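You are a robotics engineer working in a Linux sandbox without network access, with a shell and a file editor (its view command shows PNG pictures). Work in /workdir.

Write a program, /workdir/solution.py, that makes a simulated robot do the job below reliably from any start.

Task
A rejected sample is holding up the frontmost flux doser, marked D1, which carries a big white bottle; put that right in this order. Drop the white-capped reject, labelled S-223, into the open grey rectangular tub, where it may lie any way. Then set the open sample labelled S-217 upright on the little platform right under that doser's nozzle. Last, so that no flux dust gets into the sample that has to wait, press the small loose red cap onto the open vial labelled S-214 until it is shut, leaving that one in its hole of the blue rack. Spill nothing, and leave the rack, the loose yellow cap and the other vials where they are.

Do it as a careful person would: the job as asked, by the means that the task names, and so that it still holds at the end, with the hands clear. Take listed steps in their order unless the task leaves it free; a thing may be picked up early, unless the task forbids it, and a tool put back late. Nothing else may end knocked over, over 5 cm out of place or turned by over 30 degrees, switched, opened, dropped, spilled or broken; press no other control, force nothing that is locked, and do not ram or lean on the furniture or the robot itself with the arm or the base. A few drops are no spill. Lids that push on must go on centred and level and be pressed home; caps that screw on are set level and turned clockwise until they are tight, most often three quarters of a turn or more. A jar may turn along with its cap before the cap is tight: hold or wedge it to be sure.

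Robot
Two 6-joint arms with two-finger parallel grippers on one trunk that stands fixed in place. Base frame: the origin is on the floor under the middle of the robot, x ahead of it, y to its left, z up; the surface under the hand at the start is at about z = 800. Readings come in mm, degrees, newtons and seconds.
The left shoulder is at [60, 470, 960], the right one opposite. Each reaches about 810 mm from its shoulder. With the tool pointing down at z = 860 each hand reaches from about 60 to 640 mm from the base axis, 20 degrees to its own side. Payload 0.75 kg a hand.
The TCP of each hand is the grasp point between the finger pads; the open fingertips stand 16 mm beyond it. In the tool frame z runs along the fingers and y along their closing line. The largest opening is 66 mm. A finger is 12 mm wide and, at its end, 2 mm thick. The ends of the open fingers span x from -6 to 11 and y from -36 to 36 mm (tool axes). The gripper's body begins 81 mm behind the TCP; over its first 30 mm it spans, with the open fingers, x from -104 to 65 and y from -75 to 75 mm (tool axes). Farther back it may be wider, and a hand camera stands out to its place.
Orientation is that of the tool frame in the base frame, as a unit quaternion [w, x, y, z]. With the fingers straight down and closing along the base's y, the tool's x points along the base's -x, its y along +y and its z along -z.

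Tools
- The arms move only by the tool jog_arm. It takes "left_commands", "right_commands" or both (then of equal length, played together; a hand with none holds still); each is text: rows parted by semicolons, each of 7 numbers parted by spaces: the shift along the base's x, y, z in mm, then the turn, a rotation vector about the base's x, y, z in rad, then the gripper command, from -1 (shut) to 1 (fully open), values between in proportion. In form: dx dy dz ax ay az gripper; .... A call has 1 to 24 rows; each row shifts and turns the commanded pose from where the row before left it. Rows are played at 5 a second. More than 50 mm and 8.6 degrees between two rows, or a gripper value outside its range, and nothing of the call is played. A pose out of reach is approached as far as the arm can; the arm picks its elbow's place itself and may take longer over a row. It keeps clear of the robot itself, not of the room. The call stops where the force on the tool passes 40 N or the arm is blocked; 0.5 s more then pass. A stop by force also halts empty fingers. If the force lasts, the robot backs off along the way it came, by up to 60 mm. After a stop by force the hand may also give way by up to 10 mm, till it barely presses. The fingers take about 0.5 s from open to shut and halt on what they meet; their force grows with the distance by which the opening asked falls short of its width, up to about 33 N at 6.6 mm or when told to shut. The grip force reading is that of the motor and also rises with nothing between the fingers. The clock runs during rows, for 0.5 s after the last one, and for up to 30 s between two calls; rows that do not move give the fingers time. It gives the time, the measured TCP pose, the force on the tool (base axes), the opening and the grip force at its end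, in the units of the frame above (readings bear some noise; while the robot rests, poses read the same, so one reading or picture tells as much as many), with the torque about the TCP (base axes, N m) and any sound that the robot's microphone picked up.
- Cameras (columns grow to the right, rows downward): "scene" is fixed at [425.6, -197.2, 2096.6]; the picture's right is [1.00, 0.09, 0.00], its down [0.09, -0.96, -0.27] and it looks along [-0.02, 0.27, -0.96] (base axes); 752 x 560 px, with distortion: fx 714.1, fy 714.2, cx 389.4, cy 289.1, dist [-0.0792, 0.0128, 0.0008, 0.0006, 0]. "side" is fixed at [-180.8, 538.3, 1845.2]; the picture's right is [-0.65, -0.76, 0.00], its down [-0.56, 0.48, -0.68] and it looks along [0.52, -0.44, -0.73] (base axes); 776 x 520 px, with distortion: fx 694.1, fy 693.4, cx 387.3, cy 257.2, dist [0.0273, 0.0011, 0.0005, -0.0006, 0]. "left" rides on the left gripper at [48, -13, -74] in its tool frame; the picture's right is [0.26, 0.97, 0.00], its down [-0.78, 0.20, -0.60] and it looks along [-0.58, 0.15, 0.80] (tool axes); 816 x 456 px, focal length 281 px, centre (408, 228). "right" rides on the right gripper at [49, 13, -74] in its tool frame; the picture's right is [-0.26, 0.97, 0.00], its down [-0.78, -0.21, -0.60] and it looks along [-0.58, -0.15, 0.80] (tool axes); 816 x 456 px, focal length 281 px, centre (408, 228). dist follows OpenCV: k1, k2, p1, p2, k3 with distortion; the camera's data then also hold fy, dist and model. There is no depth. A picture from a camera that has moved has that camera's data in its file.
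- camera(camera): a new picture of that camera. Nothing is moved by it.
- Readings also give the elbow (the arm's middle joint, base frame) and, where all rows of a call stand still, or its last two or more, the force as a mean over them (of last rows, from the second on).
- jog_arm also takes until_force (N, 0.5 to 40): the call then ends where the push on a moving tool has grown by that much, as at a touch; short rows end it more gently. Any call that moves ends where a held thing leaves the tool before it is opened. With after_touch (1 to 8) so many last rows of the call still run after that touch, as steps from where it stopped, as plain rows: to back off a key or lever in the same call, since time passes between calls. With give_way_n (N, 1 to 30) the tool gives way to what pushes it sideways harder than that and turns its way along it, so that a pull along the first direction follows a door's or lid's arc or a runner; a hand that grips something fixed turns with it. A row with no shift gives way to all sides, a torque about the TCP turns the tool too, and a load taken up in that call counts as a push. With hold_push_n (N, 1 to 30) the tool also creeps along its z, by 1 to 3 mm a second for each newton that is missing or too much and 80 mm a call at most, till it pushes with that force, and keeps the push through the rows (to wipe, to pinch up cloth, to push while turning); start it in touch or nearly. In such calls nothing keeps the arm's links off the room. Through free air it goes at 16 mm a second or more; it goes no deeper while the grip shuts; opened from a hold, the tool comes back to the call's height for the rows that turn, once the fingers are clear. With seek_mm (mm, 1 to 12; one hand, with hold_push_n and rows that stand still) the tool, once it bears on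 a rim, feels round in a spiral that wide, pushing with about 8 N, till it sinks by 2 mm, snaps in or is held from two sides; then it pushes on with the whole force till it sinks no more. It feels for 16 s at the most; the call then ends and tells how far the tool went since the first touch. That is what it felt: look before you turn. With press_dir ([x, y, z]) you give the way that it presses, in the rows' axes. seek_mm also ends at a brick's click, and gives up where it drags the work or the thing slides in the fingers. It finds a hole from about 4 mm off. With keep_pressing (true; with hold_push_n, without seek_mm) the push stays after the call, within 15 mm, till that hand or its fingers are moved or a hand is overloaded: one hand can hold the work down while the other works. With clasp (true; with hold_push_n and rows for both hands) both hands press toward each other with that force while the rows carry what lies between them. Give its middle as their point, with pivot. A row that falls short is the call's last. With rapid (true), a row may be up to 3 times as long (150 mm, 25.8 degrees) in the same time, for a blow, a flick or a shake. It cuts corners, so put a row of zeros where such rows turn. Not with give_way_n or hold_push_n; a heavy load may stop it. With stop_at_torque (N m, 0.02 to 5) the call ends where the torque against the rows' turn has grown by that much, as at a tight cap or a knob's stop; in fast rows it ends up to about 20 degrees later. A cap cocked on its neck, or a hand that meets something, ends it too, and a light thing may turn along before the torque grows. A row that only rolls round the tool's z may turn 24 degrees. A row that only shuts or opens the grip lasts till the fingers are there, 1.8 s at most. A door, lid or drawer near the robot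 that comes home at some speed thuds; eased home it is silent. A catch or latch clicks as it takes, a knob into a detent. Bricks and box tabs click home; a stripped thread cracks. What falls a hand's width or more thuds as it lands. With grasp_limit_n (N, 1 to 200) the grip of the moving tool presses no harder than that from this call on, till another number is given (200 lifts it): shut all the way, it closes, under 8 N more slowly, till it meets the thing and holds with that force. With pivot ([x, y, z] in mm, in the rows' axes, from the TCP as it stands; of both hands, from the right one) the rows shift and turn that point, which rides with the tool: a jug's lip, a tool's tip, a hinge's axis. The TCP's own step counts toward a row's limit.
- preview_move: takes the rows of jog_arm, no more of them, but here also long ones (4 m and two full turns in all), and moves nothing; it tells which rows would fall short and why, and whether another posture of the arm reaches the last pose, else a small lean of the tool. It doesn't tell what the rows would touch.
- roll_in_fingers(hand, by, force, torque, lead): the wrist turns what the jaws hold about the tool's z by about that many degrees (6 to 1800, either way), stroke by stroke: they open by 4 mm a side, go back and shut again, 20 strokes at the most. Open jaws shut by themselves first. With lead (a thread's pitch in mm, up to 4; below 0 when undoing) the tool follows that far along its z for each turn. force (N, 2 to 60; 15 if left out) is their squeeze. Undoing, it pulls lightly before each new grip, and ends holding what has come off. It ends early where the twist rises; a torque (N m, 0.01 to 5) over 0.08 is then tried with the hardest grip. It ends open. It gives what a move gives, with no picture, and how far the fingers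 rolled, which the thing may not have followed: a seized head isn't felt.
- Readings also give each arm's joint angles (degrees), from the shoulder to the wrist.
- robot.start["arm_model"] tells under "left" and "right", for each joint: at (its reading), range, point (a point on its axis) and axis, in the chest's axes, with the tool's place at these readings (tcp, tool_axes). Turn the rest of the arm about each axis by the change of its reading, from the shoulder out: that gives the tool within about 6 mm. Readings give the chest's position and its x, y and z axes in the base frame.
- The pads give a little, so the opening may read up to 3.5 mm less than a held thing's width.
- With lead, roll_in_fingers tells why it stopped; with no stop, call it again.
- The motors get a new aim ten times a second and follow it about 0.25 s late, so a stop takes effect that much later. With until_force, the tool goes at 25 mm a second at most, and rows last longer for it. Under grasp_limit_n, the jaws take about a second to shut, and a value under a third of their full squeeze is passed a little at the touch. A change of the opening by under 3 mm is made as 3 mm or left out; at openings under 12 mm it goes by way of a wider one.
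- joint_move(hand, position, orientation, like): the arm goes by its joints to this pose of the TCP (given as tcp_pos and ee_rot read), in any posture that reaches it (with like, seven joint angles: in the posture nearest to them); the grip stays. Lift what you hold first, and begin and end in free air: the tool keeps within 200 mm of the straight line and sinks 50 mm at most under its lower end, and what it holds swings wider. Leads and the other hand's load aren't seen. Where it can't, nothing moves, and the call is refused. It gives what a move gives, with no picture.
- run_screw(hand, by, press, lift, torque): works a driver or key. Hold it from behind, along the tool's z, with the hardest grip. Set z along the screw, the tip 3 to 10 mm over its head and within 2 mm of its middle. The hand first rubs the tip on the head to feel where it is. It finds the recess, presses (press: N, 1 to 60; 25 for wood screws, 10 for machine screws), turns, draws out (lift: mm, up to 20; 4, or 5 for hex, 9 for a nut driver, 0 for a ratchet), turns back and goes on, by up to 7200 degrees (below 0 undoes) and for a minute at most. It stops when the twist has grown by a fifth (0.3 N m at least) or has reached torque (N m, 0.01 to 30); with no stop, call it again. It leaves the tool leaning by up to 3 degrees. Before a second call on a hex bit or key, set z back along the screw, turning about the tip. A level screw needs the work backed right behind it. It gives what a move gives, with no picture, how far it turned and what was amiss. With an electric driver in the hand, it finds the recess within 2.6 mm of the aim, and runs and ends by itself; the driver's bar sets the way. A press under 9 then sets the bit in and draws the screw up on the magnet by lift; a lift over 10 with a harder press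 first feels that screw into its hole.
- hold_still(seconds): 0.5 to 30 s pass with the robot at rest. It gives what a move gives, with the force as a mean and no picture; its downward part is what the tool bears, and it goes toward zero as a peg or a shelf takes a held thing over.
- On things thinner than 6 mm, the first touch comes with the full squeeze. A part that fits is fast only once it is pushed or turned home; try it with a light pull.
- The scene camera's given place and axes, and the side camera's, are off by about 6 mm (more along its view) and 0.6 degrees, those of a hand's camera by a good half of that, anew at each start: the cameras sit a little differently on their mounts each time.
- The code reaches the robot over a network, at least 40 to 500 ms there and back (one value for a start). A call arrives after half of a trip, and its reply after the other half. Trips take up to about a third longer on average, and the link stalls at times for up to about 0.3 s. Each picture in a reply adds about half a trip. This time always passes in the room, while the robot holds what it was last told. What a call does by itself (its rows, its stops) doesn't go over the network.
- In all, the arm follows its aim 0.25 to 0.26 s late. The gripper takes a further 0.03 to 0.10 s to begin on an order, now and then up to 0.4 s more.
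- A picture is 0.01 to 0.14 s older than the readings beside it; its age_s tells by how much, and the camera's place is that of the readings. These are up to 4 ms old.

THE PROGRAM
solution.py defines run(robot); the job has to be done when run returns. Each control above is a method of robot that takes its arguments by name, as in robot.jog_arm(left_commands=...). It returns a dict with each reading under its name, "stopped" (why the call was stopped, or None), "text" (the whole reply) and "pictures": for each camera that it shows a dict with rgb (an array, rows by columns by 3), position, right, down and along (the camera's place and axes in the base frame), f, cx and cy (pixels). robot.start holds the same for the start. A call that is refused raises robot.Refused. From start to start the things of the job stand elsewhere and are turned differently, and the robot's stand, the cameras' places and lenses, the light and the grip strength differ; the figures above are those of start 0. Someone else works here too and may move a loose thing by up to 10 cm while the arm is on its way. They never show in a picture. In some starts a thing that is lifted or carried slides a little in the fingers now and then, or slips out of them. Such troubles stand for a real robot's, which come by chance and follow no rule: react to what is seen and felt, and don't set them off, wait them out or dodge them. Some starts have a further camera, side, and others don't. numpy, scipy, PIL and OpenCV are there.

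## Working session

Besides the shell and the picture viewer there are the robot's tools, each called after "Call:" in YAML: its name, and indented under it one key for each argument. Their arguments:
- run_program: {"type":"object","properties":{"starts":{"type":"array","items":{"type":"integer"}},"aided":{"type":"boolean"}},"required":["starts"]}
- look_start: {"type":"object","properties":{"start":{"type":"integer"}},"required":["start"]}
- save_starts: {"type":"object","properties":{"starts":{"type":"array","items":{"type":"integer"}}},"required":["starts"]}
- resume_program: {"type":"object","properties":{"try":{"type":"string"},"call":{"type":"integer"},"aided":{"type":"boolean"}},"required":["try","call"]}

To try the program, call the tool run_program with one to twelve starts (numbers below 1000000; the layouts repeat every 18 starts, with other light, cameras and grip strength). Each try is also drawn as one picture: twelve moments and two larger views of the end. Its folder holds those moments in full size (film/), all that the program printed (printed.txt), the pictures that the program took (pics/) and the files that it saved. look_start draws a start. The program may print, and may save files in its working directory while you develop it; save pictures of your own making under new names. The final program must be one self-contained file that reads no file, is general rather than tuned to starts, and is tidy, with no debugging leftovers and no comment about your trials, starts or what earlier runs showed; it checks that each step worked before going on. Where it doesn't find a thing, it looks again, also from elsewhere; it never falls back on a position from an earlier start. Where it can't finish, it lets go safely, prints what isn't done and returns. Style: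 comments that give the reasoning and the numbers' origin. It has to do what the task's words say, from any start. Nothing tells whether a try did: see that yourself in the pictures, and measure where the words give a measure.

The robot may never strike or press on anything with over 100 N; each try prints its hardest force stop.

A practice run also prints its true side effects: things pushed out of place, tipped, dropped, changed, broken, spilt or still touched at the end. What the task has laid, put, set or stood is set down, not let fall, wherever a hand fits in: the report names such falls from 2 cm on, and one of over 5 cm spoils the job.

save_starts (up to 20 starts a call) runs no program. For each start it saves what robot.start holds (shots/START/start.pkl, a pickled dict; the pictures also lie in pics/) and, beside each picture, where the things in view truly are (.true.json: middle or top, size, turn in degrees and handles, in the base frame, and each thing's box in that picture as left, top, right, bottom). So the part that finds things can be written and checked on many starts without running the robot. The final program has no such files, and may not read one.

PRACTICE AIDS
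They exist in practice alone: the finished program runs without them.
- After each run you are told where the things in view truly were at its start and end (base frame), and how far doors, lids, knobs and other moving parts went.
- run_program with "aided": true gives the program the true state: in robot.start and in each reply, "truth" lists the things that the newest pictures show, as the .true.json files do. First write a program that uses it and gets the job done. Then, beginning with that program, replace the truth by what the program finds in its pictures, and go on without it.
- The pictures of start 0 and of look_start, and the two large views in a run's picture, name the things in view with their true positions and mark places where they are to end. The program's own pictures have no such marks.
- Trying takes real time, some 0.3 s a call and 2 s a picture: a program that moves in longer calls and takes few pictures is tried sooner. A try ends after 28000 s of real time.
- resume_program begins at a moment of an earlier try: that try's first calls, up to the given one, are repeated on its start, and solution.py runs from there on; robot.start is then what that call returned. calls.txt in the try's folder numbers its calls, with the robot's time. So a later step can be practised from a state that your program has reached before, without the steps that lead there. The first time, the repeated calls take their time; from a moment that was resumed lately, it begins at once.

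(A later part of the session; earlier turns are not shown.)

```bash
cd /workdir && cat src/d_arm.py
```

```text
# ---------------------------------------------------------------------------
# The arms
# ---------------------------------------------------------------------------
# A pose is (x, y, z, azimuth, pitch) in mm and degrees: the TCP, the compass direction in
# which the fingers lean, and how far they point down. They always close on the level.
def pose_of(point, azimuth, pitch):
    return np.r_[point, azimuth, pitch].astype(float)


def shifted(pose, by):
    return pose + np.r_[by, 0, 0]


def tool_axes(pose):
    return about(2, np.radians(pose[..., 3])) @ about(1, np.radians(pose[..., 4] + 90))


def aimed(point, azimuth, pitch, held):
    """The pose that puts a place on the tool (held, in tool axes) at this point."""
    pose = pose_of(point, azimuth, pitch)
    return shifted(pose, -tool_axes(pose) @ held)


def between(a, b, mm, degrees):
    """Poses from just after a up to b, in steps no longer than these."""
    n = int(max(np.linalg.norm((b - a)[:3]) / mm, np.hypot(*(b - a)[3:]) / degrees)) + 1
    return a + (b - a) * np.arange(1, n + 1)[:, None] / n


def eased(a, b, mm):
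    """Like between, with the last step split in three that get shorter."""
    poses = np.r_[[a], between(a, b, mm, mm / 4)]
    return np.r_[poses[1:-1], b + (poses[-2] - b) * np.array([[0.4], [0.12], [0]])]


class Linkage:
    """One arm's geometry, taken from the robot's own arm model.

    Joints, in radians: base, shoulder, elbow, forearm roll, wrist pitch, wrist roll.
    """

    def __init__(self, start, hand):
        model = start["arm_model"][hand]
        points = np.array(model["point"], float)
        self.shoulder = np.array(start["chest position"]) + points[1]
        self.upper = np.linalg.norm(points[3] - points[1])
        self.fore = np.linalg.norm(points[5] - points[3])
        self.hand = np.linalg.norm(np.array(model["tcp"]) - points[5])

    def forward(self, q):
        """(elbow, wrist, TCP, tool axes) for joints q."""
        base = about(2, q[..., 0])
        elbow = self.shoulder + (base @ about(1, q[..., 1]))[..., 2] * self.upper
        forearm = base @ about(1, q[..., 1] + q[..., 2] - np.pi / 2)
        wrist = elbow + forearm[..., 0] * self.fore
        axes = forearm @ about(0, q[..., 3]) @ about(1, q[..., 4]) @ about(0, q[..., 5]) @ about(1, np.pi / 2)
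        return elbow, wrist, wrist + axes[..., 2] * self.hand, axes

    def inverse(self, tcp, axes):
        """Joints with the elbow up and the wrist bent forward; the elbow is straight beyond reach."""
        w = tcp - axes[..., 2] * self.hand - self.shoulder
        d = np.linalg.norm(w, axis=-1)
        a, b = self.upper, self.fore
        base = np.arctan2(w[..., 1], w[..., 0])
        shoulder = np.arccos(w[..., 2] / d) - np.arccos(np.clip((a * a + d * d - b * b) / (2 * a * d), -1, 1))
        elbow = np.pi - np.arccos(np.clip((a * a + b * b - d * d) / (2 * a * b), -1, 1))
        forearm = about(2, base) @ about(1, shoulder + elbow - np.pi / 2)
        m = np.swapaxes(forearm, -1, -2) @ axes @ about(1, -np.pi / 2)
        return np.stack([base, shoulder, elbow, np.arctan2(m[..., 1, 0], -m[..., 2, 0]),
                         np.arccos(np.clip(m[..., 0, 0], -1, 1)), np.arctan2(m[..., 0, 1], m[..., 0, 2])], -1)

    def levers(self, q):
        """The TCP's shift per radian of each joint, as columns."""
        return (self.forward(q + np.eye(6) * 1e-5)[2] - self.forward(q)[2]).T * 1e5

    def torques(self, q, point, force):
        """The joints' torques (N m) that make the place `point` of the tool push with this force."""
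        _, _, tcp, axes = self.forward(np.r_[[q], q + np.eye(6) * 1e-5])
        places = tcp + axes @ point
        return (places[1:] - places[0]) @ force * 100

    def slack(self, q):
        """Degrees left to the nearest joint limit, to a straight elbow or to a straight wrist; or,
        if they are fewer, the millimetres to spare over the trunk's plate (x under 88, z under 882),
        from which the robot keeps the wrist's middle 55 mm away."""
        low, high = (-150, -80, 14, -170, 14, -170), (150, 78, 138, 170, 121, 170)
        over_trunk = np.linalg.norm(np.maximum(self.forward(q)[1][..., ::2] - [88, 882], 0), axis=-1) - 55
        return np.minimum(np.minimum(np.degrees(q) - low, high - np.degrees(q)).min(-1), over_trunk)


def hand_hull(gap):
    """Points on the hand's outside in tool axes: (body, fingers). The sizes are those of the
    robot's description, and for the parts behind it as measured in the fixed cameras."""
    rail = grid([-26, 30], span(75, 18.75), [-108, -76])
    wrist = grid([-25, 25], [-32, 0, 32], [-215, -190, -165, -140, -115])
    bracket = np.array([(x, y, z) for y in (-23, 0, 23)
                        for x, z in ((-88, -92), (-106, -112), (-106, -132), (-75, -150), (-55, -112))])
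    camera = grid([40, 65], [-26, 0, 26], [-95, -72])
    fingers = np.array([(x * side, (gap / 2 + y) * hand, z) for side in (-1, 1) for hand in (-1, 1)
                        for x, y, z in ((6, 2, 16), (11, 7, -6), (19, 15, -32), (28, 24, -58), (28, 0, -58))])
    return np.r_[rail, wrist, bracket, camera], fingers


class Room:
    """The obstacles, as upright boxes."""

    def __init__(self):
        self.boxes = {}

    def put_machine(self, machine):
        for name, (x0, x1, y0, y1, bottom, top) in FIXED_BOXES.items():
            middle = machine.to_world([(x0 + x1) / 2, (y0 + y1) / 2, 0])
            self.put(name, middle, machine.yaw, x1 - x0, y1 - y0, top, bottom)

    def put(self, name, middle, yaw, length, width, top, bottom=BENCH_Z):
        self.boxes[name] = (at_height(middle, (top + bottom) / 2), about(2, np.radians(yaw)),
                            np.array([length, width, top - bottom]) / 2)

    def distance(self, points, ignore=()):
        nearest = np.full(points.shape[:-1], np.inf)
        flat = points.reshape(-1, 3)
        low, high = flat.min(0), flat.max(0)
        for name, (middle, turn, half) in self.boxes.items():
            extent = np.abs(turn) @ half + 120  # farther boxes do not matter
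            if name in ignore or (middle + extent < low).any() or (middle - extent > high).any():
                continue
            over = np.abs((points - middle) @ turn) - half
            outside = np.sqrt((np.maximum(over, 0) ** 2).sum(-1))
            nearest = np.minimum(nearest, outside + np.minimum(over.max(-1), 0))
        return np.minimum(nearest, 120)


    """Something is not as expected: back off, look round anew and try the step again."""


class Stuck(Exception):
    """A step cannot be done."""


class Held:
    """A round thing in the fingers: the middle of its underside and its axis, in tool axes."""

    def __init__(self, name, width, height, foot, axis):
        self.name, self.width, self.height, self.foot, self.axis = name, width, height, foot, axis

    @property
    def top(self):
        return self.foot + self.axis * self.height

    @property
    def pitch(self):
        """The tool's pitch at which the thing is upright."""
        return float(np.degrees(np.arctan2(-self.axis[2], -self.axis[0])))

    def upright(self, foot, azimuth):
        """The pose that stands the thing upright on this point."""
        return aimed(foot, azimuth, self.pitch, self.foot)

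    def seen(self, top, axis, eye):
        """Weigh a picture's measure of the top and the axis against what was known.

        A picture is good to 0.3 mm across the line of sight, but only to 3 mm along it and to
        2 degrees. A firm hold is good to 1 mm; a thing that has slid went mostly along its axis.
        """
        sight = (top - eye) / np.linalg.norm(top - eye)
        shift, turn = top - self.top, Rotation.align_vectors([axis], [self.axis])[0]
        turned = turn.magnitude() > np.radians(4.5)
        doubt = np.eye(3) * (4 if turned else 1) ** 2
        if np.linalg.norm(np.cross(shift, sight)) > 2.5:
            doubt += np.eye(3) * 1.5 ** 2 + np.outer(self.axis, self.axis) * 8 ** 2
        top = self.top + doubt @ np.linalg.solve(doubt + np.eye(3) * 0.3 ** 2 + np.outer(sight, sight) * 3 ** 2, shift)
        self.axis = (turn ** (1.0 if turned else 0.3)).apply(self.axis)
        self.foot = top - self.axis * self.height

    def hull(self):
        frame = np.array([np.cross(self.axis, [0, 1, 0]), (0, 1, 0), self.axis])
        return self.foot + grid([-CAP_R, CAP_R], [-CAP_R, CAP_R], np.linspace(0, self.height, 3)) @ frame


class Arm:
    # The joints' friction leaves each joint behind its command. Rows: moving down (-) and up (+)
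    # in angle; in degrees, as measured in slow steps. The shoulder's share when it lifts the arm
    # grows with the reach, and is added in lag().
    LAG = np.radians([[-0.05, 0.0, -0.6, -0.15, -0.25, 0.0], [0.15, -0.1, -0.1, 0.15, 0.1, 0.15]])
    LIFT_LAG = np.radians(0.0048)  # per mm of reach
    STIFFNESS = np.array([170, 170, 330, 100, 110, 100])  # N m per rad, from pushes on the bench
    # The readings' errors are followed by a Kalman filter. Its state: the six joints' offsets
    # (degrees), then a shift (mm) and a turn (degrees) for the rest, which is mostly the fixed
    # camera's error. These are their spreads before anything has been seen.
    FIRST_DOUBT = np.array([0.8, 0.6, 0.8, 2.4, 1.5, 2.2, 10, 10, 4, 0.3, 0.3, 0.5])
    OPEN = 66.0

    def __init__(self, robot, hand):
        self.robot, self.hand = robot, hand
        self.link = Linkage(robot.start, hand)
        self.errors, self.doubt = np.zeros(12), np.diag(self.FIRST_DOUBT ** 2)
        self.learnt = np.zeros((2, 6))  # what this arm's lag has beyond LAG
        self.rising = np.ones(6, int)
        self.opening = self.OPEN
        self.held = None
        self.way_out = []  # poses that lead back into free air, the first one last
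        self.mounts = []  # the camera's errors of place, as pictures of the fingers have shown them
        self.snapped = False
        self.read(robot.start)
        self.last_look = self.q
        self.command = self.q  # the joint angles that the robot aims at
        self.pose = pose_of(self.tcp, bearing(self.axes[:, 1]) - 90, 90)
        self.gauge_camera(robot.start["pictures"][hand])

    def read(self, reply):
        w, x, y, z = reply[self.hand + "_ee_rot"]
        self.read_tcp = np.array(reply[self.hand + "_tcp_pos"], float)
        self.read_axes = Rotation.from_quat([x, y, z, w]).as_matrix()
        self.q = self.link.inverse(self.read_tcp, self.read_axes)
        self.read_joints = list(reply[self.hand + "_joint angles"])
        self.gap = reply[self.hand + "_finger_gap"]
        self.force = np.array(reply[self.hand + "_wrist_force"], float)
        self.snapped |= any("heard" in line and "snap" in line for line in reply["text"].splitlines())
        self.reply = reply  # DBG

    def true_pose(self, errors):
        """(TCP, tool axes) if the readings have these errors."""
        tcp, axes = self.link.forward(self.q + np.radians(errors[..., :6]))[2:]
        return tcp + errors[..., 6:9], Rotation.from_rotvec(errors[..., 9:], degrees=True).as_matrix() @ axes

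    def joints(self, poses):
        """The joints' readings at which the tool truly has these poses."""
        turn = Rotation.from_rotvec(self.errors[9:], degrees=True).as_matrix()
        q = self.link.inverse(poses[..., :3] - self.errors[6:9], turn.T @ tool_axes(poses))
        return q - np.radians(self.errors[:6])

    @property
    def tcp(self):
        return self.true_pose(self.errors)[0]

    @property
    def axes(self):
        return self.true_pose(self.errors)[1]

    @property
    def here(self):
        """The pose that the hand is at."""
        azimuth = self.pose[3] + (bearing(self.axes[:, 1]) - 90 - self.pose[3] + 180) % 360 - 180
        fingers = self.axes[:, 2]
        return pose_of(self.tcp, azimuth, np.degrees(np.arctan2(-fingers[2], fingers @ heading(azimuth))))

    def in_room(self, place):
        return self.tcp + self.axes @ place

    def in_hand(self, point):
        return self.axes.T @ (point - self.tcp)

    # --- seeing ---

    def slopes(self):
        """How the TCP (rows 0 to 2) and the tool's turn (rows 3 to 5) change with each of the errors."""
        tcp, axes = self.true_pose(self.errors + np.eye(12) * 1e-3)
        return np.c_[tcp - self.tcp, Rotation.from_matrix(axes @ self.axes.T).as_rotvec(degrees=True)].T * 1e3

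    def believe(self, slopes, surprise, noise, gate=np.inf):
        """Take a measurement into the filter, unless it is more than `gate` spreads off."""
        inverse = np.linalg.inv(slopes @ self.doubt @ slopes.T + np.eye(3) * noise ** 2)
        if surprise @ inverse @ surprise > gate ** 2:
            return False
        gain = self.doubt @ slopes.T @ inverse
        self.errors, self.doubt = self.errors + gain @ surprise, self.doubt - gain @ slopes @ self.doubt
        return True

    def unsettle(self, mm, degrees):
        """Grow less sure of the hand's place and turn. Heights are known better than the rest."""
        self.doubt = self.doubt + np.diag(np.r_[np.zeros(6), mm, mm, 0.6 * mm, degrees, degrees, degrees] ** 2)

    def spread(self):
        """How far the TCP may be from where it is believed, in mm (one standard deviation)."""
        slopes = self.slopes()[:3]
        return float(np.sqrt(np.linalg.eigvalsh(slopes @ self.doubt @ slopes.T).max()))

    def gauge_camera(self, data):
        """The camera sits some millimetres off its given place: the open fingers show how."""
        if self.gap > 45 and len(self.mounts) < 7:
            picture = Picture(data)
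            picture.pos = self.read_axes.T @ (picture.pos - self.read_tcp)
            picture.axes = self.read_axes.T @ picture.axes
            share, offset = locate(picture, lambda eye: finger_outline(self.gap), np.zeros(3), 10)
            note("    fingers", self.hand, share, offset)  # DBG
            if share > 0.8:
                self.mounts.append(offset)

    def look(self, bench_yaw):
        """A picture from this hand, with the camera's true place and axes."""
        data = self.robot.camera(camera=self.hand)["pictures"][self.hand]
        self.gauge_camera(data)
        picture = Picture(data)
        # Joint offsets leave some 4 mm and a quarter of a degree unexplained after a long move.
        moved = min(np.degrees(np.linalg.norm(self.q - self.last_look)), 60)
        self.unsettle(0.5 + 0.06 * moved, 0.03 + 0.004 * moved)
        self.last_look = self.q
        turn = picture.true_turn(bench_yaw)
        if turn is not None:
            surprise = Rotation.from_matrix(turn @ self.read_axes @ self.axes.T).as_rotvec(degrees=True)
            if not self.believe(self.slopes()[3:], surprise, 0.15, gate=5):
                note("    OUTLIER", surprise)  # DBG
                self.unsettle(0, 0.3)  # slanted edges can mislead; if it keeps coming, it is true
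        mount = np.median(self.mounts, 0) if self.mounts else 0
        picture.pos = self.in_room(self.read_axes.T @ (picture.pos - self.read_tcp) - mount)
        picture.axes = self.axes @ self.read_axes.T @ picture.axes
        note("    turn", None if turn is None else surprise)  # DBG
        keep(picture, self, bench_yaw)  # DBG
        return picture

    def fix(self, picture, by):
        """The picture showed a thing of known place so far off: the hand is the other way."""
        eye, axes = self.in_hand(picture.pos), self.axes.T @ picture.axes
        self.believe(self.slopes()[:3], -by, 0.2)
        picture.pos, picture.axes = self.in_room(eye), self.axes @ axes
        note("    fix", by, "errors", self.errors)  # DBG

    # --- planning ---

    def clearance(self, room, poses, ignore=(), fingers=True, gap=None, leeway=0.0):
        """For each pose, the least distance of arm, hand and load from the obstacles;
        under -50 where the pose lies beyond the arm's limits by more than the leeway."""
        q = self.joints(poses)
        elbow, wrist = (p + self.errors[6:9] for p in self.link.forward(q + np.radians(self.errors[:6]))[:2])
        # Balls along the links: (share of the link, radius).
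        upper, fore = np.array([(0.5, 30), (0.75, 30), (1, 52)]), np.array(
            [(0.15, 48), (0.3, 42), (0.45, 22), (0.6, 22), (0.72, 34), (0.86, 38), (1, 38)])
        balls = np.concatenate([a[..., None, :] + (b - a)[..., None, :] * parts[:, :1] for a, b, parts in
                                ((self.link.shoulder + 0 * elbow, elbow, upper), (elbow, wrist, fore))], -2)
        body, tips = hand_hull(max(self.gap, self.opening) if gap is None else gap)
        hull = np.vstack([body] + [tips] * fingers + ([self.held.hull()] if fingers and self.held else []))
        hull = poses[..., None, :3] + hull @ np.swapaxes(tool_axes(poses), -1, -2)
        radii = np.r_[upper[:, 1], fore[:, 1], np.zeros(hull.shape[-2])]
        points = np.concatenate([balls, hull], -2)
        free = room.distance(points, ignore)
        if "bench" not in ignore:
            free = np.minimum(free, points[..., 2] - BENCH_Z)
        slack = self.link.slack(q) + leeway
        return np.where(slack < 0, slack - 50, (free - radii).min(-1))

    def best(self, room, plans, ignore=(), cost=0.0, enough=25.0, **hull):
        """(clearance, plan) of the best of these plans, each a list of poses."""
        plans = np.array(plans)
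        free = self.clearance(room, plans, ignore, **hull).min(1)
        slack = self.link.slack(self.joints(plans)).min(1)
        k = (np.minimum(free, enough) + 0.4 * np.minimum(slack, 20) - cost).argmax()
        return float(free[k]), plans[k]

    def route(self, room, goal, margin=40.0):
        """Corners of a short way to the goal that keeps the margin where it can."""
        start = self.here
        leeway = max(1 - self.link.slack(self.joints(start)), 0)  # the arm may stand beyond the limits of the plans
        ends = np.minimum(self.clearance(room, np.array([start, goal]), leeway=leeway), margin)

        def cost(a, b):
            poses = between(a, b, 15, 5)
            # Near either end no more room can be asked for than there is at that end.
            wanted = np.minimum(margin, np.minimum(*(room_there - 2 + 0.25 * np.linalg.norm(poses[:, :3] - end[:3], axis=1)
                                                     for room_there, end in zip(ends, (start, goal)))))
            free = self.clearance(room, poses, leeway=leeway)
            jumps = np.abs(np.diff(self.joints(np.r_[[a], poses]), axis=0)).max() > 0.6
            if jumps or (free < np.minimum(wanted, 12)).any() or (free < -50).any():
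                return np.inf
            return len(poses) + (np.maximum(wanted - free, 0) ** 2).sum() / 25

        direct = cost(start, goal)
        if direct < len(between(start, goal, 15, 5)) + 2:
            return [goal]
        # Otherwise search a graph of free poses scattered round both ends, and above them.
        random = np.random.default_rng(0)
        nodes = start + (goal - start) * random.choice([0, 0, 0.25, 0.5, 0.75, 1, 1], (900, 1))
        size = random.uniform(0.1, 1, (900, 1))
        nodes += size * random.uniform([-220, -220, -30, -50, -25], [120, 220, 380, 50, 25], (900, 5))
        if self.held:  # it keeps its lean
            nodes[:, 4] = np.clip(nodes[:, 4], *sorted((start[4], goal[4])))
        raised = [shifted(end, UP * h) for end in (start, goal) for h in (50, 100, 170)]
        nodes = np.r_[raised, nodes]
        nodes = np.r_[[start, goal], nodes[self.clearance(room, nodes) > 0.7 * margin][:130]]
        # Edges start at their bare length and are only checked once a shortest way uses them.
        steps = np.abs(nodes[:, None] - nodes)
        costs = np.maximum(np.linalg.norm(steps[..., :3], axis=2) / 15, np.hypot(steps[..., 3], steps[..., 4]) / 5)
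        costs += np.maximum(np.abs(self.joints(nodes)[:, None] - self.joints(nodes)).max(2) - 3.3, 0) * 1e3 + 1
        checked = {}
        best = (direct, [goal])
        for _ in range(1500):
            before = dijkstra(costs, indices=0, return_predecessors=True)[1]
            way = [1]
            while way[0] > 0:
                way.insert(0, before[way[0]])
            if way[0] < 0:
                break
            edges = list(zip(way, way[1:]))
            if sum(costs[e] for e in edges) * 1.25 >= best[0]:
                break
            for i, j in edges:
                if (i, j) not in checked:
                    checked[i, j] = costs[i, j] = cost(nodes[i], nodes[j]) + 1
            total = sum(costs[e] for e in edges)
            if total < best[0]:
                best = (total, list(nodes[way[1:]]))
        if not np.isfinite(best[0]):
            raise Stuck("the %s arm finds no free way" % self.hand)
        return best[1]

    # --- moving ---

    def lag(self, q, rising):
        lag = (self.LAG + self.learnt)[rising, np.arange(6)]
        if not rising[1]:
            lag[1] -= self.LIFT_LAG * apart(self.link.forward(q)[2], self.link.shoulder)
        return lag

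    def rows(self, commands):
        """These joint commands as rows of jog_arm, each with the command that it ends at."""
        rows, last = [], self.command
        for q in commands:
            (p0, p1), (r0, r1) = self.link.forward(np.array([last, q]))[2:]
            shift, turn = p1 - p0, Rotation.from_matrix(r1 @ r0.T).as_rotvec()
            n = int(max(np.linalg.norm(shift) / 48, np.linalg.norm(turn) / 0.145)) + 1  # the limits of a row
            text = " ".join("%.5f" % v for v in (*shift / n, *turn / n, 2 * self.opening / self.OPEN - 1))
            rows += [(text, last + (q - last) * (k + 1) / n) for k in range(n)]
            last = q
        return rows

    def anchor(self):
        """Make the robot's command known. Rows only shift it, and at the start and after a stop it
        lies up to a centimetre from the readings; a joint move to the present pose pins it."""
        self.command = self.q + self.resting(self.q)
        tcp, axes = self.link.forward(self.command)[2:]
        x, y, z, w = Rotation.from_matrix(axes).as_quat().tolist()
        try:
            self.read(self.robot.joint_move(hand=self.hand, position=tcp.tolist(), orientation=[w, x, y, z],
                                            like=self.read_joints))
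        except self.robot.Refused:
            note("REFUSED anchor")  # DBG
            pass  # then the offset is learnt along with the lag

    def send(self, commands):
        """Play these joint commands. Returns why the robot stopped early, or None."""
        rows = self.rows(commands)
        for k in range(0, len(rows), 24):
            call = rows[k:k + 24]
            reply = self.robot.jog_arm(**{self.hand + "_commands": ";".join(text for text, _ in call)})
            self.read(reply)
            self.command = call[-1][1]
            trace(self, reply)  # DBG
            if reply["stopped"] or "out of reach" in reply["text"]:
                note("stopped", reply["stopped"], [l for l in reply["text"].splitlines() if "reach" in l])  # DBG
                self.anchor()
                return reply["stopped"] or "out of reach"
        return None

    def resting(self, q):
        """The lag in the middle of the friction's band, where the joints do not creep."""
        return (self.lag(q, np.zeros(6, int)) + self.lag(q, np.ones(6, int))) / 2

    def drive(self, path, learn=True):
        """Go through these joint angles with each joint's command led by its lag."""
        commands, last, rising = [], self.q, self.rising
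        command, since = self.command, self.q  # since: where each joint last turned back
        for q in path:
            moves = np.abs(q - last) > 0.0004
            now = np.where(moves, q > last, rising).astype(int)
            since = np.where(now != rising, last, since)
            if moves[1] and abs((last + self.lag(last, now) - command)[1]) > 0.012:
                # Take up the shoulder's wide band before the other joints set off.
                band = np.eye(6)[1] * (last + self.lag(last, now) - command)
                commands += [command + band * share for share in (0.65, 0.9)]
            rising, last = now, np.where(moves, q, last)
            command = np.where(moves, q + self.lag(q, rising), command)
            commands.append(command)
        self.rising = rising
        stopped = self.send(commands + [command, command])  # the arm follows late, and swings in
        if learn and not stopped:
            self.learnt[rising, np.arange(6)] += 0.6 * np.where(np.abs(last - since) > 0.0004, last - self.q, 0)
            self.learnt = np.clip(self.learnt, -0.025, 0.025)
        return stopped

    def follow(self, poses, touch=False):
        """Go through these poses. Unless a touch is intended, a stop means that something is amiss."""
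        self.pose = np.array(poses[-1], float)
        stopped = self.drive(self.joints(np.asarray(poses)), learn=not touch)
        note("    follow", self.hand, self.pose, "err", self.tcp - self.pose[:3], "F", self.force, "gap", self.gap)  # DBG
        self.check_hold()
        if stopped and not touch:
            raise Again(stopped)

    def slide(self, goal, step=12.0, touch=False):
        """A straight move that slows down at its end."""
        self.follow(eased(self.here, goal, step), touch)

    def settle(self, tolerance=1.0, rise=0.0, tries=8):
        """Close in on the present pose, on the level to the tolerance and in height to twice that.

        In small steps the joints stick and then jump by half a degree, but after a run-up of a
        degree or so they land within about 0.5 mm of where they did before. So the three large
        joints repeat the same run-up with a corrected aim, while the wrist stays as it is.
        """
        inward = heading(bearing(self.link.shoulder - self.tcp))
        run_up = inward * 9 + np.cross(UP, inward) * 7 + UP * rise
        for left in range(tries, -1, -1):
            miss = self.pose[:3] - self.tcp
            near = max(np.hypot(miss[0], miss[1]), abs(miss[2]) / 2) < tolerance
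            if near or not left:
                return near
            way = miss + run_up * np.array([[0.5], [1], [1], [0.7], [0.45], [0.25], [0.12], [0.04], [0]])
            steps = np.linalg.solve(self.link.levers(self.q)[:, :3], way.T).T
            stopped = self.drive(self.q + np.pad(steps, ((0, 0), (0, 3))))
            if stopped:
                raise Again(stopped)
            note("      trim", 3, "err", self.tcp - self.pose[:3])  # DBG

    def travel(self, room, goal, step=30.0):
        poses, last = [], self.here
        for corner in self.route(room, goal):
            poses += list(eased(last, corner, step))  # slowing down keeps the corner sharp
            last = corner
        self.follow(poses)

    def relax(self):
        """Take off what the command presses beyond a touch; the joints' friction keeps the hand there."""
        self.send([self.q + self.resting(self.q)] * 2)

    def press(self, place, most):
        """Push this place of the tool straight down, harder step by step, till something snaps,
        the force reads `most` or what is pushed gives way.

        The joints give like springs, the wrist most, so a command that just lies lower would also
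        skid sideways. Each joint is led by the torque that the push asks of it instead.
        """
        base, spot, sideways = self.q + self.resting(self.q), self.in_room(place), np.zeros(3)
        for newtons in range(10, 57, 4):
            lead = self.link.torques(self.q, place, sideways - UP * newtons) / self.STIFFNESS
            stopped = self.send([base + lead] * 2)
            sideways -= 0.8 * at_height(self.in_room(place) - spot, 0)  # newtons per mm of drift
            note("    press", newtons, "F", self.force, "drift", self.in_room(place) - spot, self.snapped, truly(self, "vial cap", spot))  # DBG
            if self.snapped or stopped or self.force[2] > most or self.in_room(place)[2] < spot[2] - 6:
                break
        self.relax()

    def open(self, opening, rows=3):
        self.opening, self.held = opening, None
        self.send([self.command] * rows)

    def grasp(self, name, foot, width, height):
        """Shut the fingers on an upright round thing that stands on this point; they centre it."""
        held = Held(name, width, height, self.in_hand(foot) * [1, 0, 1], self.axes.T @ UP)
        self.open(width + 8, 2)  # first most of the way, so that they do not knock it
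        self.open(0, 4)
        self.held = held
        self.check_hold()

    def check_hold(self):
        """The fingers must stand apart by the held thing's width; their pads give by up to 3.5 mm."""
        if self.held and not -5 < self.gap - self.held.width < 2:
            name = self.held.name
            self.open(self.held.width + 20)
            raise Again("%s is not in the fingers" % name)
```

```bash
cd /workdir && sed -n 1,330p src/e_job.py
```

```text
# ---------------------------------------------------------------------------
# The job
# ---------------------------------------------------------------------------
SIDE_PITCH = 25.0  # the hand then passes 19 mm under the doser's barrel, and its camera 19 mm over the bench
CAP_PITCH = 65.0  # steep enough for the hand's camera to clear the bench and the rack's vials
FINGERTIP = np.array([4.5, 0.0, 16.0])  # the middle of the fingers' ends, in tool axes
FINGER_EDGE = np.array([8.3, 0.0, 16.0])  # their lowest point while the hand leans
PARKING = {"left": (230, 520, 1150), "right": (230, -520, 1150)}  # beside the bench, out of the cameras' way
ATTEMPTS = 6


class Job:
    def __init__(self, robot):
        self.robot = robot
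        self.left, self.right = Arm(robot, "left"), Arm(robot, "right")
        self.room, self.machine = Room(), None
        self.first_view = Picture(robot.start["pictures"]["scene"])
        self.spot_machine(self.first_view)
        # Where things were last seen: the middles of the tub's opening, of rims and of the cap's top.
        self.tub = self.tub_yaw = self.sample = self.cap = self.waiting = self.rims = self.fallen = None
        self.reject_was_taken = self.sample_is_set = self.cap_is_on = False
        self.hidden_tub = np.zeros(3)  # where the tub stood when the hand last hid all of it

    # --- looking round ---

    def look(self, arm):
        return arm.look(self.machine.yaw if self.machine else 0.0)

    def back_out(self, arm):
        while arm.way_out:
            arm.slide(arm.way_out.pop(), 8)

    def park(self, arm):
        self.back_out(arm)
        parked = pose_of(PARKING[arm.hand], 0, arm.held.pitch if arm.held else 90)  # nothing held is tipped
        if arm.held:
            parked[0] += 130 * np.cos(np.radians(parked[4]))  # so that the wrist has room
        if np.abs(arm.here - parked).max() > 15:
            arm.travel(self.room, parked)

    def fixed_view(self, camera="scene"):
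        picture = Picture(self.robot.camera(camera=camera)["pictures"][camera])
        keep(picture)  # DBG
        return picture

    def views(self):
        """Pictures of the bench: from the fixed cameras first, then from the empty hands held over it."""
        for camera in ("scene", "side"):
            if camera in self.robot.start["pictures"]:
                yield self.fixed_view(camera)
        for arm, side in ((self.left, 1), (self.right, -1)):
            if not arm.held:
                arm.open(arm.OPEN, 1)
                for x, y, pitch in ((240, 280, 80), (240, 90, 80), (330, 170, 95)):
                    arm.travel(self.room, pose_of((x, side * y, 1070), -side * 15, pitch))
                    yield self.look(arm)
                self.park(arm)

    def look_for(self, *needed):
        """Find the loose things anew, with both arms out of the way. Returns those of the needed
        ones that no view shows."""
        self.park(self.left)
        self.park(self.right)
        # The rack comes before S-217, whose rim looks like those in the rack.
        spotters = {"the tub": self.spot_tub, "the rack": self.spot_rack, "S-214": self.spot_waiting,
                    "S-217": self.spot_sample, "the red cap": self.spot_cap}
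        on_request = {"S-223 in the tub": self.spot_dropped, "S-223 on the bench": self.spot_fallen}
        spotters.update({name: on_request[name] for name in needed if name in on_request})
        for picture in self.views():
            if self.machine or self.spot_machine(picture):
                self.machine.adopt(picture)
                spotters = {name: spot for name, spot in spotters.items() if not spot(picture)}
            note("survey: missing", [name for name in needed if name in spotters], "tub", self.tub, self.tub_yaw, "sample", self.sample, "cap", self.cap, "waiting", self.waiting)  # DBG
            if not spotters.keys() & needed:
                break
        self.park(self.left)
        self.park(self.right)
        return [name for name in needed if name in spotters]

    def survey(self, *needed):
        missing = self.look_for(*needed)
        if missing:
            raise Stuck("cannot find " + " and ".join(missing))

    def spot_machine(self, picture):
        self.machine = find_machine(picture)
        if self.machine:
            self.room.put_machine(self.machine)
        return self.machine is not None

    def spot_tub(self, picture):
        score, middle, yaw = find_tub(picture, self.machine.bench_places(3, TUB_H, 25), self.reject_was_taken)
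        if score > 0.72:
            self.tub, self.tub_yaw = middle, yaw
            self.room.put("tub", middle, yaw, TUB_L, TUB_W, BENCH_Z + TUB_H)
        return score > 0.72

    def spot_dropped(self, picture):
        return self.spot_tub(picture) and tub_is_filled(picture, self.tub, self.tub_yaw)

    def spot_fallen(self, picture):
        def is_free(place):
            return apart(place, self.left.link.shoulder) < 750 and self.room.distance(place[None], ["sample"])[0] > 0

        self.fallen = find_fallen(picture, self.first_view, is_free)
        note("fallen", self.fallen and (self.fallen[0], self.fallen[1][:, 2]))  # DBG
        return self.fallen is not None

    def spot_rack(self, picture):
        rack = find_rack(picture, self.machine)
        if rack:
            self.room.put("rack", *rack, RACK_L, RACK_W, BENCH_Z + RACK_FLOOR + VIAL_H + CAP_LID)
        return rack is not None

    def spot_sample(self, picture):
        """S-217 is the one open vial that stands on the bench itself."""
        if "rack" not in self.room.boxes:
            return False
        places = self.machine.bench_places(2, VIAL_H, 10)
        yellow = picture.sample("yellow", picture.project(places)) > 0.4  # the yellow cap's edge shines like a rim
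        score, rim = find_rims(picture, places[~yellow & (self.room.distance(places - UP * 30, ["sample"]) > 8)], 1)[0]
        if score > 0.6:
            self.sample = rim
            self.room.put("sample", rim, 0, 2 * VIAL_R, 2 * VIAL_R, BENCH_Z + VIAL_H)
        return score > 0.6

    def spot_cap(self, picture):
        caps = [cap for cap in find_caps(picture, "red", BENCH_Z + CAP_H)
                if self.machine.free_bench(cap[None], 10)[0] and self.room.distance(cap[None])[0] > 8]
        if caps:
            self.cap = caps[0]
        return bool(caps) or self.cap_is_on

    def spot_waiting(self, picture):
        """The samples stand in the rack's front row, with the blanks behind them. S-214 is the
        one that is open, or on which the red cap has been laid."""
        rack = find_rack(picture, self.machine)
        if rack is None:
            return False
        middle, yaw = rack
        holes = at_height(middle, BENCH_Z + RACK_FLOOR + VIAL_H) + rack_holes(yaw)
        places = (holes[:, None] + grid(span(7.5, 1.5), span(7.5, 1.5), [0])).reshape(-1, 3)
        rims = [rim for score, rim in find_rims(picture, places, 6) if score > 0.65]
        caps = [cap - UP * CAP_LID for cap in find_caps(picture, "red", holes[0, 2] + CAP_LID)
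                if np.linalg.norm(holes - cap, axis=1).min() < 14]
        back = heading(yaw + 90) * np.sign(heading(yaw + 90) @ heading(self.machine.yaw))
        front = [vial for vial in caps or rims if (vial - middle) @ back < 0]
        if front and rims:
            self.waiting, self.rims, self.cap_is_on = front[0], np.array(rims), bool(caps)
        return bool(front and rims)

    def sight(self, arm, outline_from, place, least, name, extra=5.0, needed=True):
        """Fix the hand's position on a thing that should be at this place, and return the picture.

        It is only looked for as far off as the readings' error can explain, or `extra` mm more:
        beyond that it has been moved, and the fixed camera has to tell where to.
        """
        picture = self.look(arm)
        reach = 2.5 * arm.spread() + extra
        share, found = locate(picture, outline_from, place, reach, min(reach, 18))
        note("  sight", name, share, found - place, "reach %.0f" % reach)  # DBG
        if share > least and np.linalg.norm(found - place) < reach:
            arm.fix(picture, found - place)
        elif needed:
            arm.unsettle(8, 0.3)
            raise Again("%s is not seen where it was" % name)
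        return picture

    def gauge(self, arm, picture, outline_from, searches, least):
        """Measure by its top how the held thing sits: it shifts as the fingers shut, and may slide
        or turn between them. Searches: (mm, degrees), tried in turn."""
        held = arm.held
        for reach, lean in searches:
            upright = Rotation.align_vectors([arm.axes @ held.axis], [UP])[0].as_matrix()
            share, top, turn = locate_leaning(picture, outline_from, arm.in_room(held.top), reach, upright, arm.axes[:, 1], lean)
            note("  gauge", share, "top", arm.in_hand(top) - held.top, "lean", float(np.degrees(np.arcsin(np.cross(held.axis, arm.axes.T @ turn[:, 2])[1]))))  # DBG
            if share > least:
                held.seen(arm.in_hand(top), arm.axes.T @ turn[:, 2], arm.in_hand(picture.pos))
                note("    held", held.top, held.pitch)  # DBG
                return

    def set_down(self, arm, wanted=lambda spot: True):
        """Stand what the arm holds on the nearest free and wanted spot of the bench."""
        self.back_out(arm)
        held = arm.held
        spots = self.machine.to_world(grid(np.arange(-440, -279, 40), np.arange(-640, 41, 40), [BENCH_Z]))
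        spots = spots[self.room.distance(spots + UP * 30) > 50]
        if self.cap is not None and held.name != "the red cap":
            spots = spots[np.linalg.norm(spots - self.cap, axis=1) > 90]
        for spot in spots[np.argsort(np.linalg.norm(spots - arm.tcp, axis=1))]:
            azimuths = span(120, 10)
            plans = [[held.upright(spot + UP * up, azimuth) for up in (0, 25, 55)] for azimuth in azimuths]
            free, (down, hover, above) = arm.best(self.room, plans, ["bench"], 0.02 * np.abs(azimuths - arm.pose[3]), gap=56)
            if free > 24 and wanted(spot):
                break
        else:
            raise Stuck("there is no free spot for %s" % held.name)
        note("set down", down)  # DBG
        arm.travel(self.room, hover)
        arm.way_out = [above]
        arm.slide(shifted(down, -UP * 8), 3, touch=True)  # past any error of height, so that it stands
        arm.relax()
        arm.open(56, 4)
        self.back_out(arm)

    # --- at the doser ---

    def fix_on_doser(self, least, with_reject=False, **how):
        return self.sight(self.left, lambda eye: doser_outline(eye, with_reject), self.machine.origin, least, "D1", **how)

    def doser_azimuth(self, height, pitch):
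        """The direction from which the arm has most room to reach a vial in the cup at this height."""
        seat = self.machine.origin + UP * (SEAT_Z + height)
        plans = [[pose_of(seat - heading(azimuth) * back + UP * up, azimuth, pitch) for back, up in ((4, 0), (4, 21), (50, 21))]
                 for azimuth in np.arange(0, 61, 2.5) + self.machine.yaw]
        free, plan = self.left.best(self.room, plans, DOSER_PARTS, enough=50, fingers=False)
        note("doser plan", free, plan[0])  # DBG
        if free < 5:
            raise Stuck("D1 is out of reach")
        return plan[0, 3]

    def view_doser(self):
        """Look at the doser from 130 mm off, well clear of it whatever the readings' error."""
        arm = self.left
        arm.open(arm.OPEN, 1)
        views = [[pose_of(self.machine.origin + UP * 1055 - heading(azimuth) * 130, azimuth, SIDE_PITCH)]
                 for azimuth in np.arange(10, 70, 5) + self.machine.yaw]
        arm.travel(self.room, arm.best(self.room, views, enough=60)[1][0])
        return self.fix_on_doser(0.55, extra=25)

    def stands_in_cup(self, picture, outline_from, height, least):
        """Whether the picture shows a vial's top where it is when the vial stands in the cup, whose
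        bore leaves it 3 mm of play."""
        expected = self.machine.origin + UP * (SEAT_Z + height)
        share, top = locate(picture, outline_from, expected, 10)
        note("  in cup", share, top - expected)  # DBG
        return share > least and apart(top, expected) < 7 and abs(top[2] - expected[2]) < 3

    # --- step 1: the reject ---

    def take_reject(self):
        arm, seat, height = self.left, self.machine.origin + UP * SEAT_Z, VIAL_H + CAP_LID
        self.view_doser()
        azimuth = self.doser_azimuth(40, SIDE_PITCH)
        grasp = pose_of(seat + UP * 40 - heading(azimuth) * 4, azimuth, SIDE_PITCH)
        outside = shifted(grasp, -heading(azimuth) * 50)
        arm.travel(self.room, outside)
        if not self.stands_in_cup(self.fix_on_doser(0.4, True), white_cap_outline, height, 0.6):
            raise Again("S-223 does not stand under the nozzle")
        arm.way_out = [outside]
        arm.slide(grasp)
        self.fix_on_doser(0.25, True, needed=False)
        arm.settle(1.5)
        self.reject_was_taken = True
        arm.grasp("S-223", seat, 2 * VIAL_R, height)
        # The cup is 14.5 mm deep and the nozzle is 25 mm over the cap: the lift has to end in between,
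        # at 19 mm. Its first stroke aims low, as the shoulder's friction can make it 7 mm longer.
        arm.way_out = [shifted(outside, UP * 19), shifted(grasp, UP * 19)]
        rest = 15.0
        for _ in range(4):
            arm.slide(shifted(arm.here, UP * rest), 6)
            picture = self.fix_on_doser(0.2, needed=False)
            share, top = locate(picture, white_cap_outline, arm.in_room(arm.held.top), 15)
            if share > 0.65:
                arm.held.foot = arm.in_hand(top) - arm.held.axis * height
            rest = SEAT_Z + 19 - arm.in_room(arm.held.foot)[2]
            note("  lifted", share, float(19 - rest), arm.held.foot, truly(arm, "rejected sample vial", seat))  # DBG
            if rest < 3:
                break
        arm.way_out = [shifted(arm.here, UP * rest - heading(azimuth) * 50)]
        self.back_out(arm)

    def take_fallen(self):
        """Take the reject from the bench: by its cap if it stands, across its glass if it lies."""
        arm, (top, turn) = self.left, self.fallen
        if turn[2, 2] > 0.5:
            middle, width, height = top - UP * 5, 2 * CAP_R, VIAL_H + CAP_LID
            options = grid(span(120, 10), [90, 75, 60, 45, 30])
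        else:  # the fingertips stay 5 mm over the bench
            middle, width, height = at_height(top - turn[:, 2] * 33, BENCH_Z + 21), 2 * VIAL_R, 2 * CAP_R
            options = grid(bearing(turn[:, 2]) + grid(span(180, 180), span(12, 12)).sum(1), [90, 75, 60, 45])
        plans = [[pose_of(middle + UP * up, azimuth, pitch) for up in (0, 25, 70)] for azimuth, pitch in options]
        awkward = np.abs(options[:, 0] - bearing(middle - arm.link.shoulder)) * 0.02 + (90 - options[:, 1]) * 0.1
        free, (grasp, hover, view) = arm.best(self.room, plans, ["bench", "sample"], awkward, gap=56)
        note("fallen plan", free, grasp)  # DBG
        if free < 3:
            raise Stuck("there is no room to take S-223 from the bench")
        arm.open(56, 1)
        arm.travel(self.room, view)
        self.sight(arm, lambda eye: fallen_outline(eye, turn), top, 0.5, "S-223", extra=10)
        arm.way_out = [view]
        arm.slide(hover)
        self.sight(arm, lambda eye: fallen_outline(eye, turn), top, 0.5, "S-223", needed=False)
        arm.slide(grasp, 6, touch=True)
        arm.grasp("S-223", at_height(middle, BENCH_Z), width, height)
        self.back_out(arm)

    def drop_reject(self):
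        arm, held = self.left, self.left.held
        outward = bearing(self.tub - arm.link.shoulder)
        options = grid(outward + span(60, 10), [90, 80, 70, 60])
        depth = 10 if held.height > VIAL_H else -5  # held lying, it could meet the rim

        def plan(azimuth, pitch):
            """A view with the tub beside the vial in the picture; over the opening; and down till
            the vial's foot is inside. At a pitch of 40 the hand's camera stays over the rim."""
            return [aimed(self.tub, azimuth, pitch, [0, 85, 95])] + [
                aimed(self.tub + UP * up, azimuth, max(held.pitch, 40), held.foot) for up in (18, -depth)]

        awkward = (90 - options[:, 1]) * 0.2 + np.abs(options[:, 0] - outward - 30) * 0.05
        free, (view, hover, low) = arm.best(self.room, [plan(*o) for o in options], ["tub"], awkward, enough=40)
        note("tub plan", free, view)  # DBG
        arm.travel(self.room, view)
        self.sight(arm, lambda eye: tub_outline(eye, self.tub_yaw), self.tub, 0.5, "the tub")
        above = shifted(hover, UP * 30)
        arm.follow(np.r_[between(arm.here, above, 25, 6), eased(above, hover, 12)])
        arm.way_out = [above]
        # The hand now hides most of the tub from the fixed camera, but some of its rim shows, and
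        # must not have moved. If the tub then turns out to stand where it stood, it was only hidden.
        shown = far_tub_outline(self.tub_yaw).scores(self.fixed_view(), self.tub[None], 2)[0]
        note("  peek", float(shown))  # DBG
        if shown < 0.12 and apart(self.tub, self.hidden_tub) > 5:
            self.hidden_tub = self.tub
            raise Again("the tub is not seen under the hand")
        arm.slide(low)
        note("  low", truly(arm, "rejected sample vial", self.tub), truly(arm, "reject tub", self.tub))  # DBG
        arm.open(arm.OPEN, 4)
```

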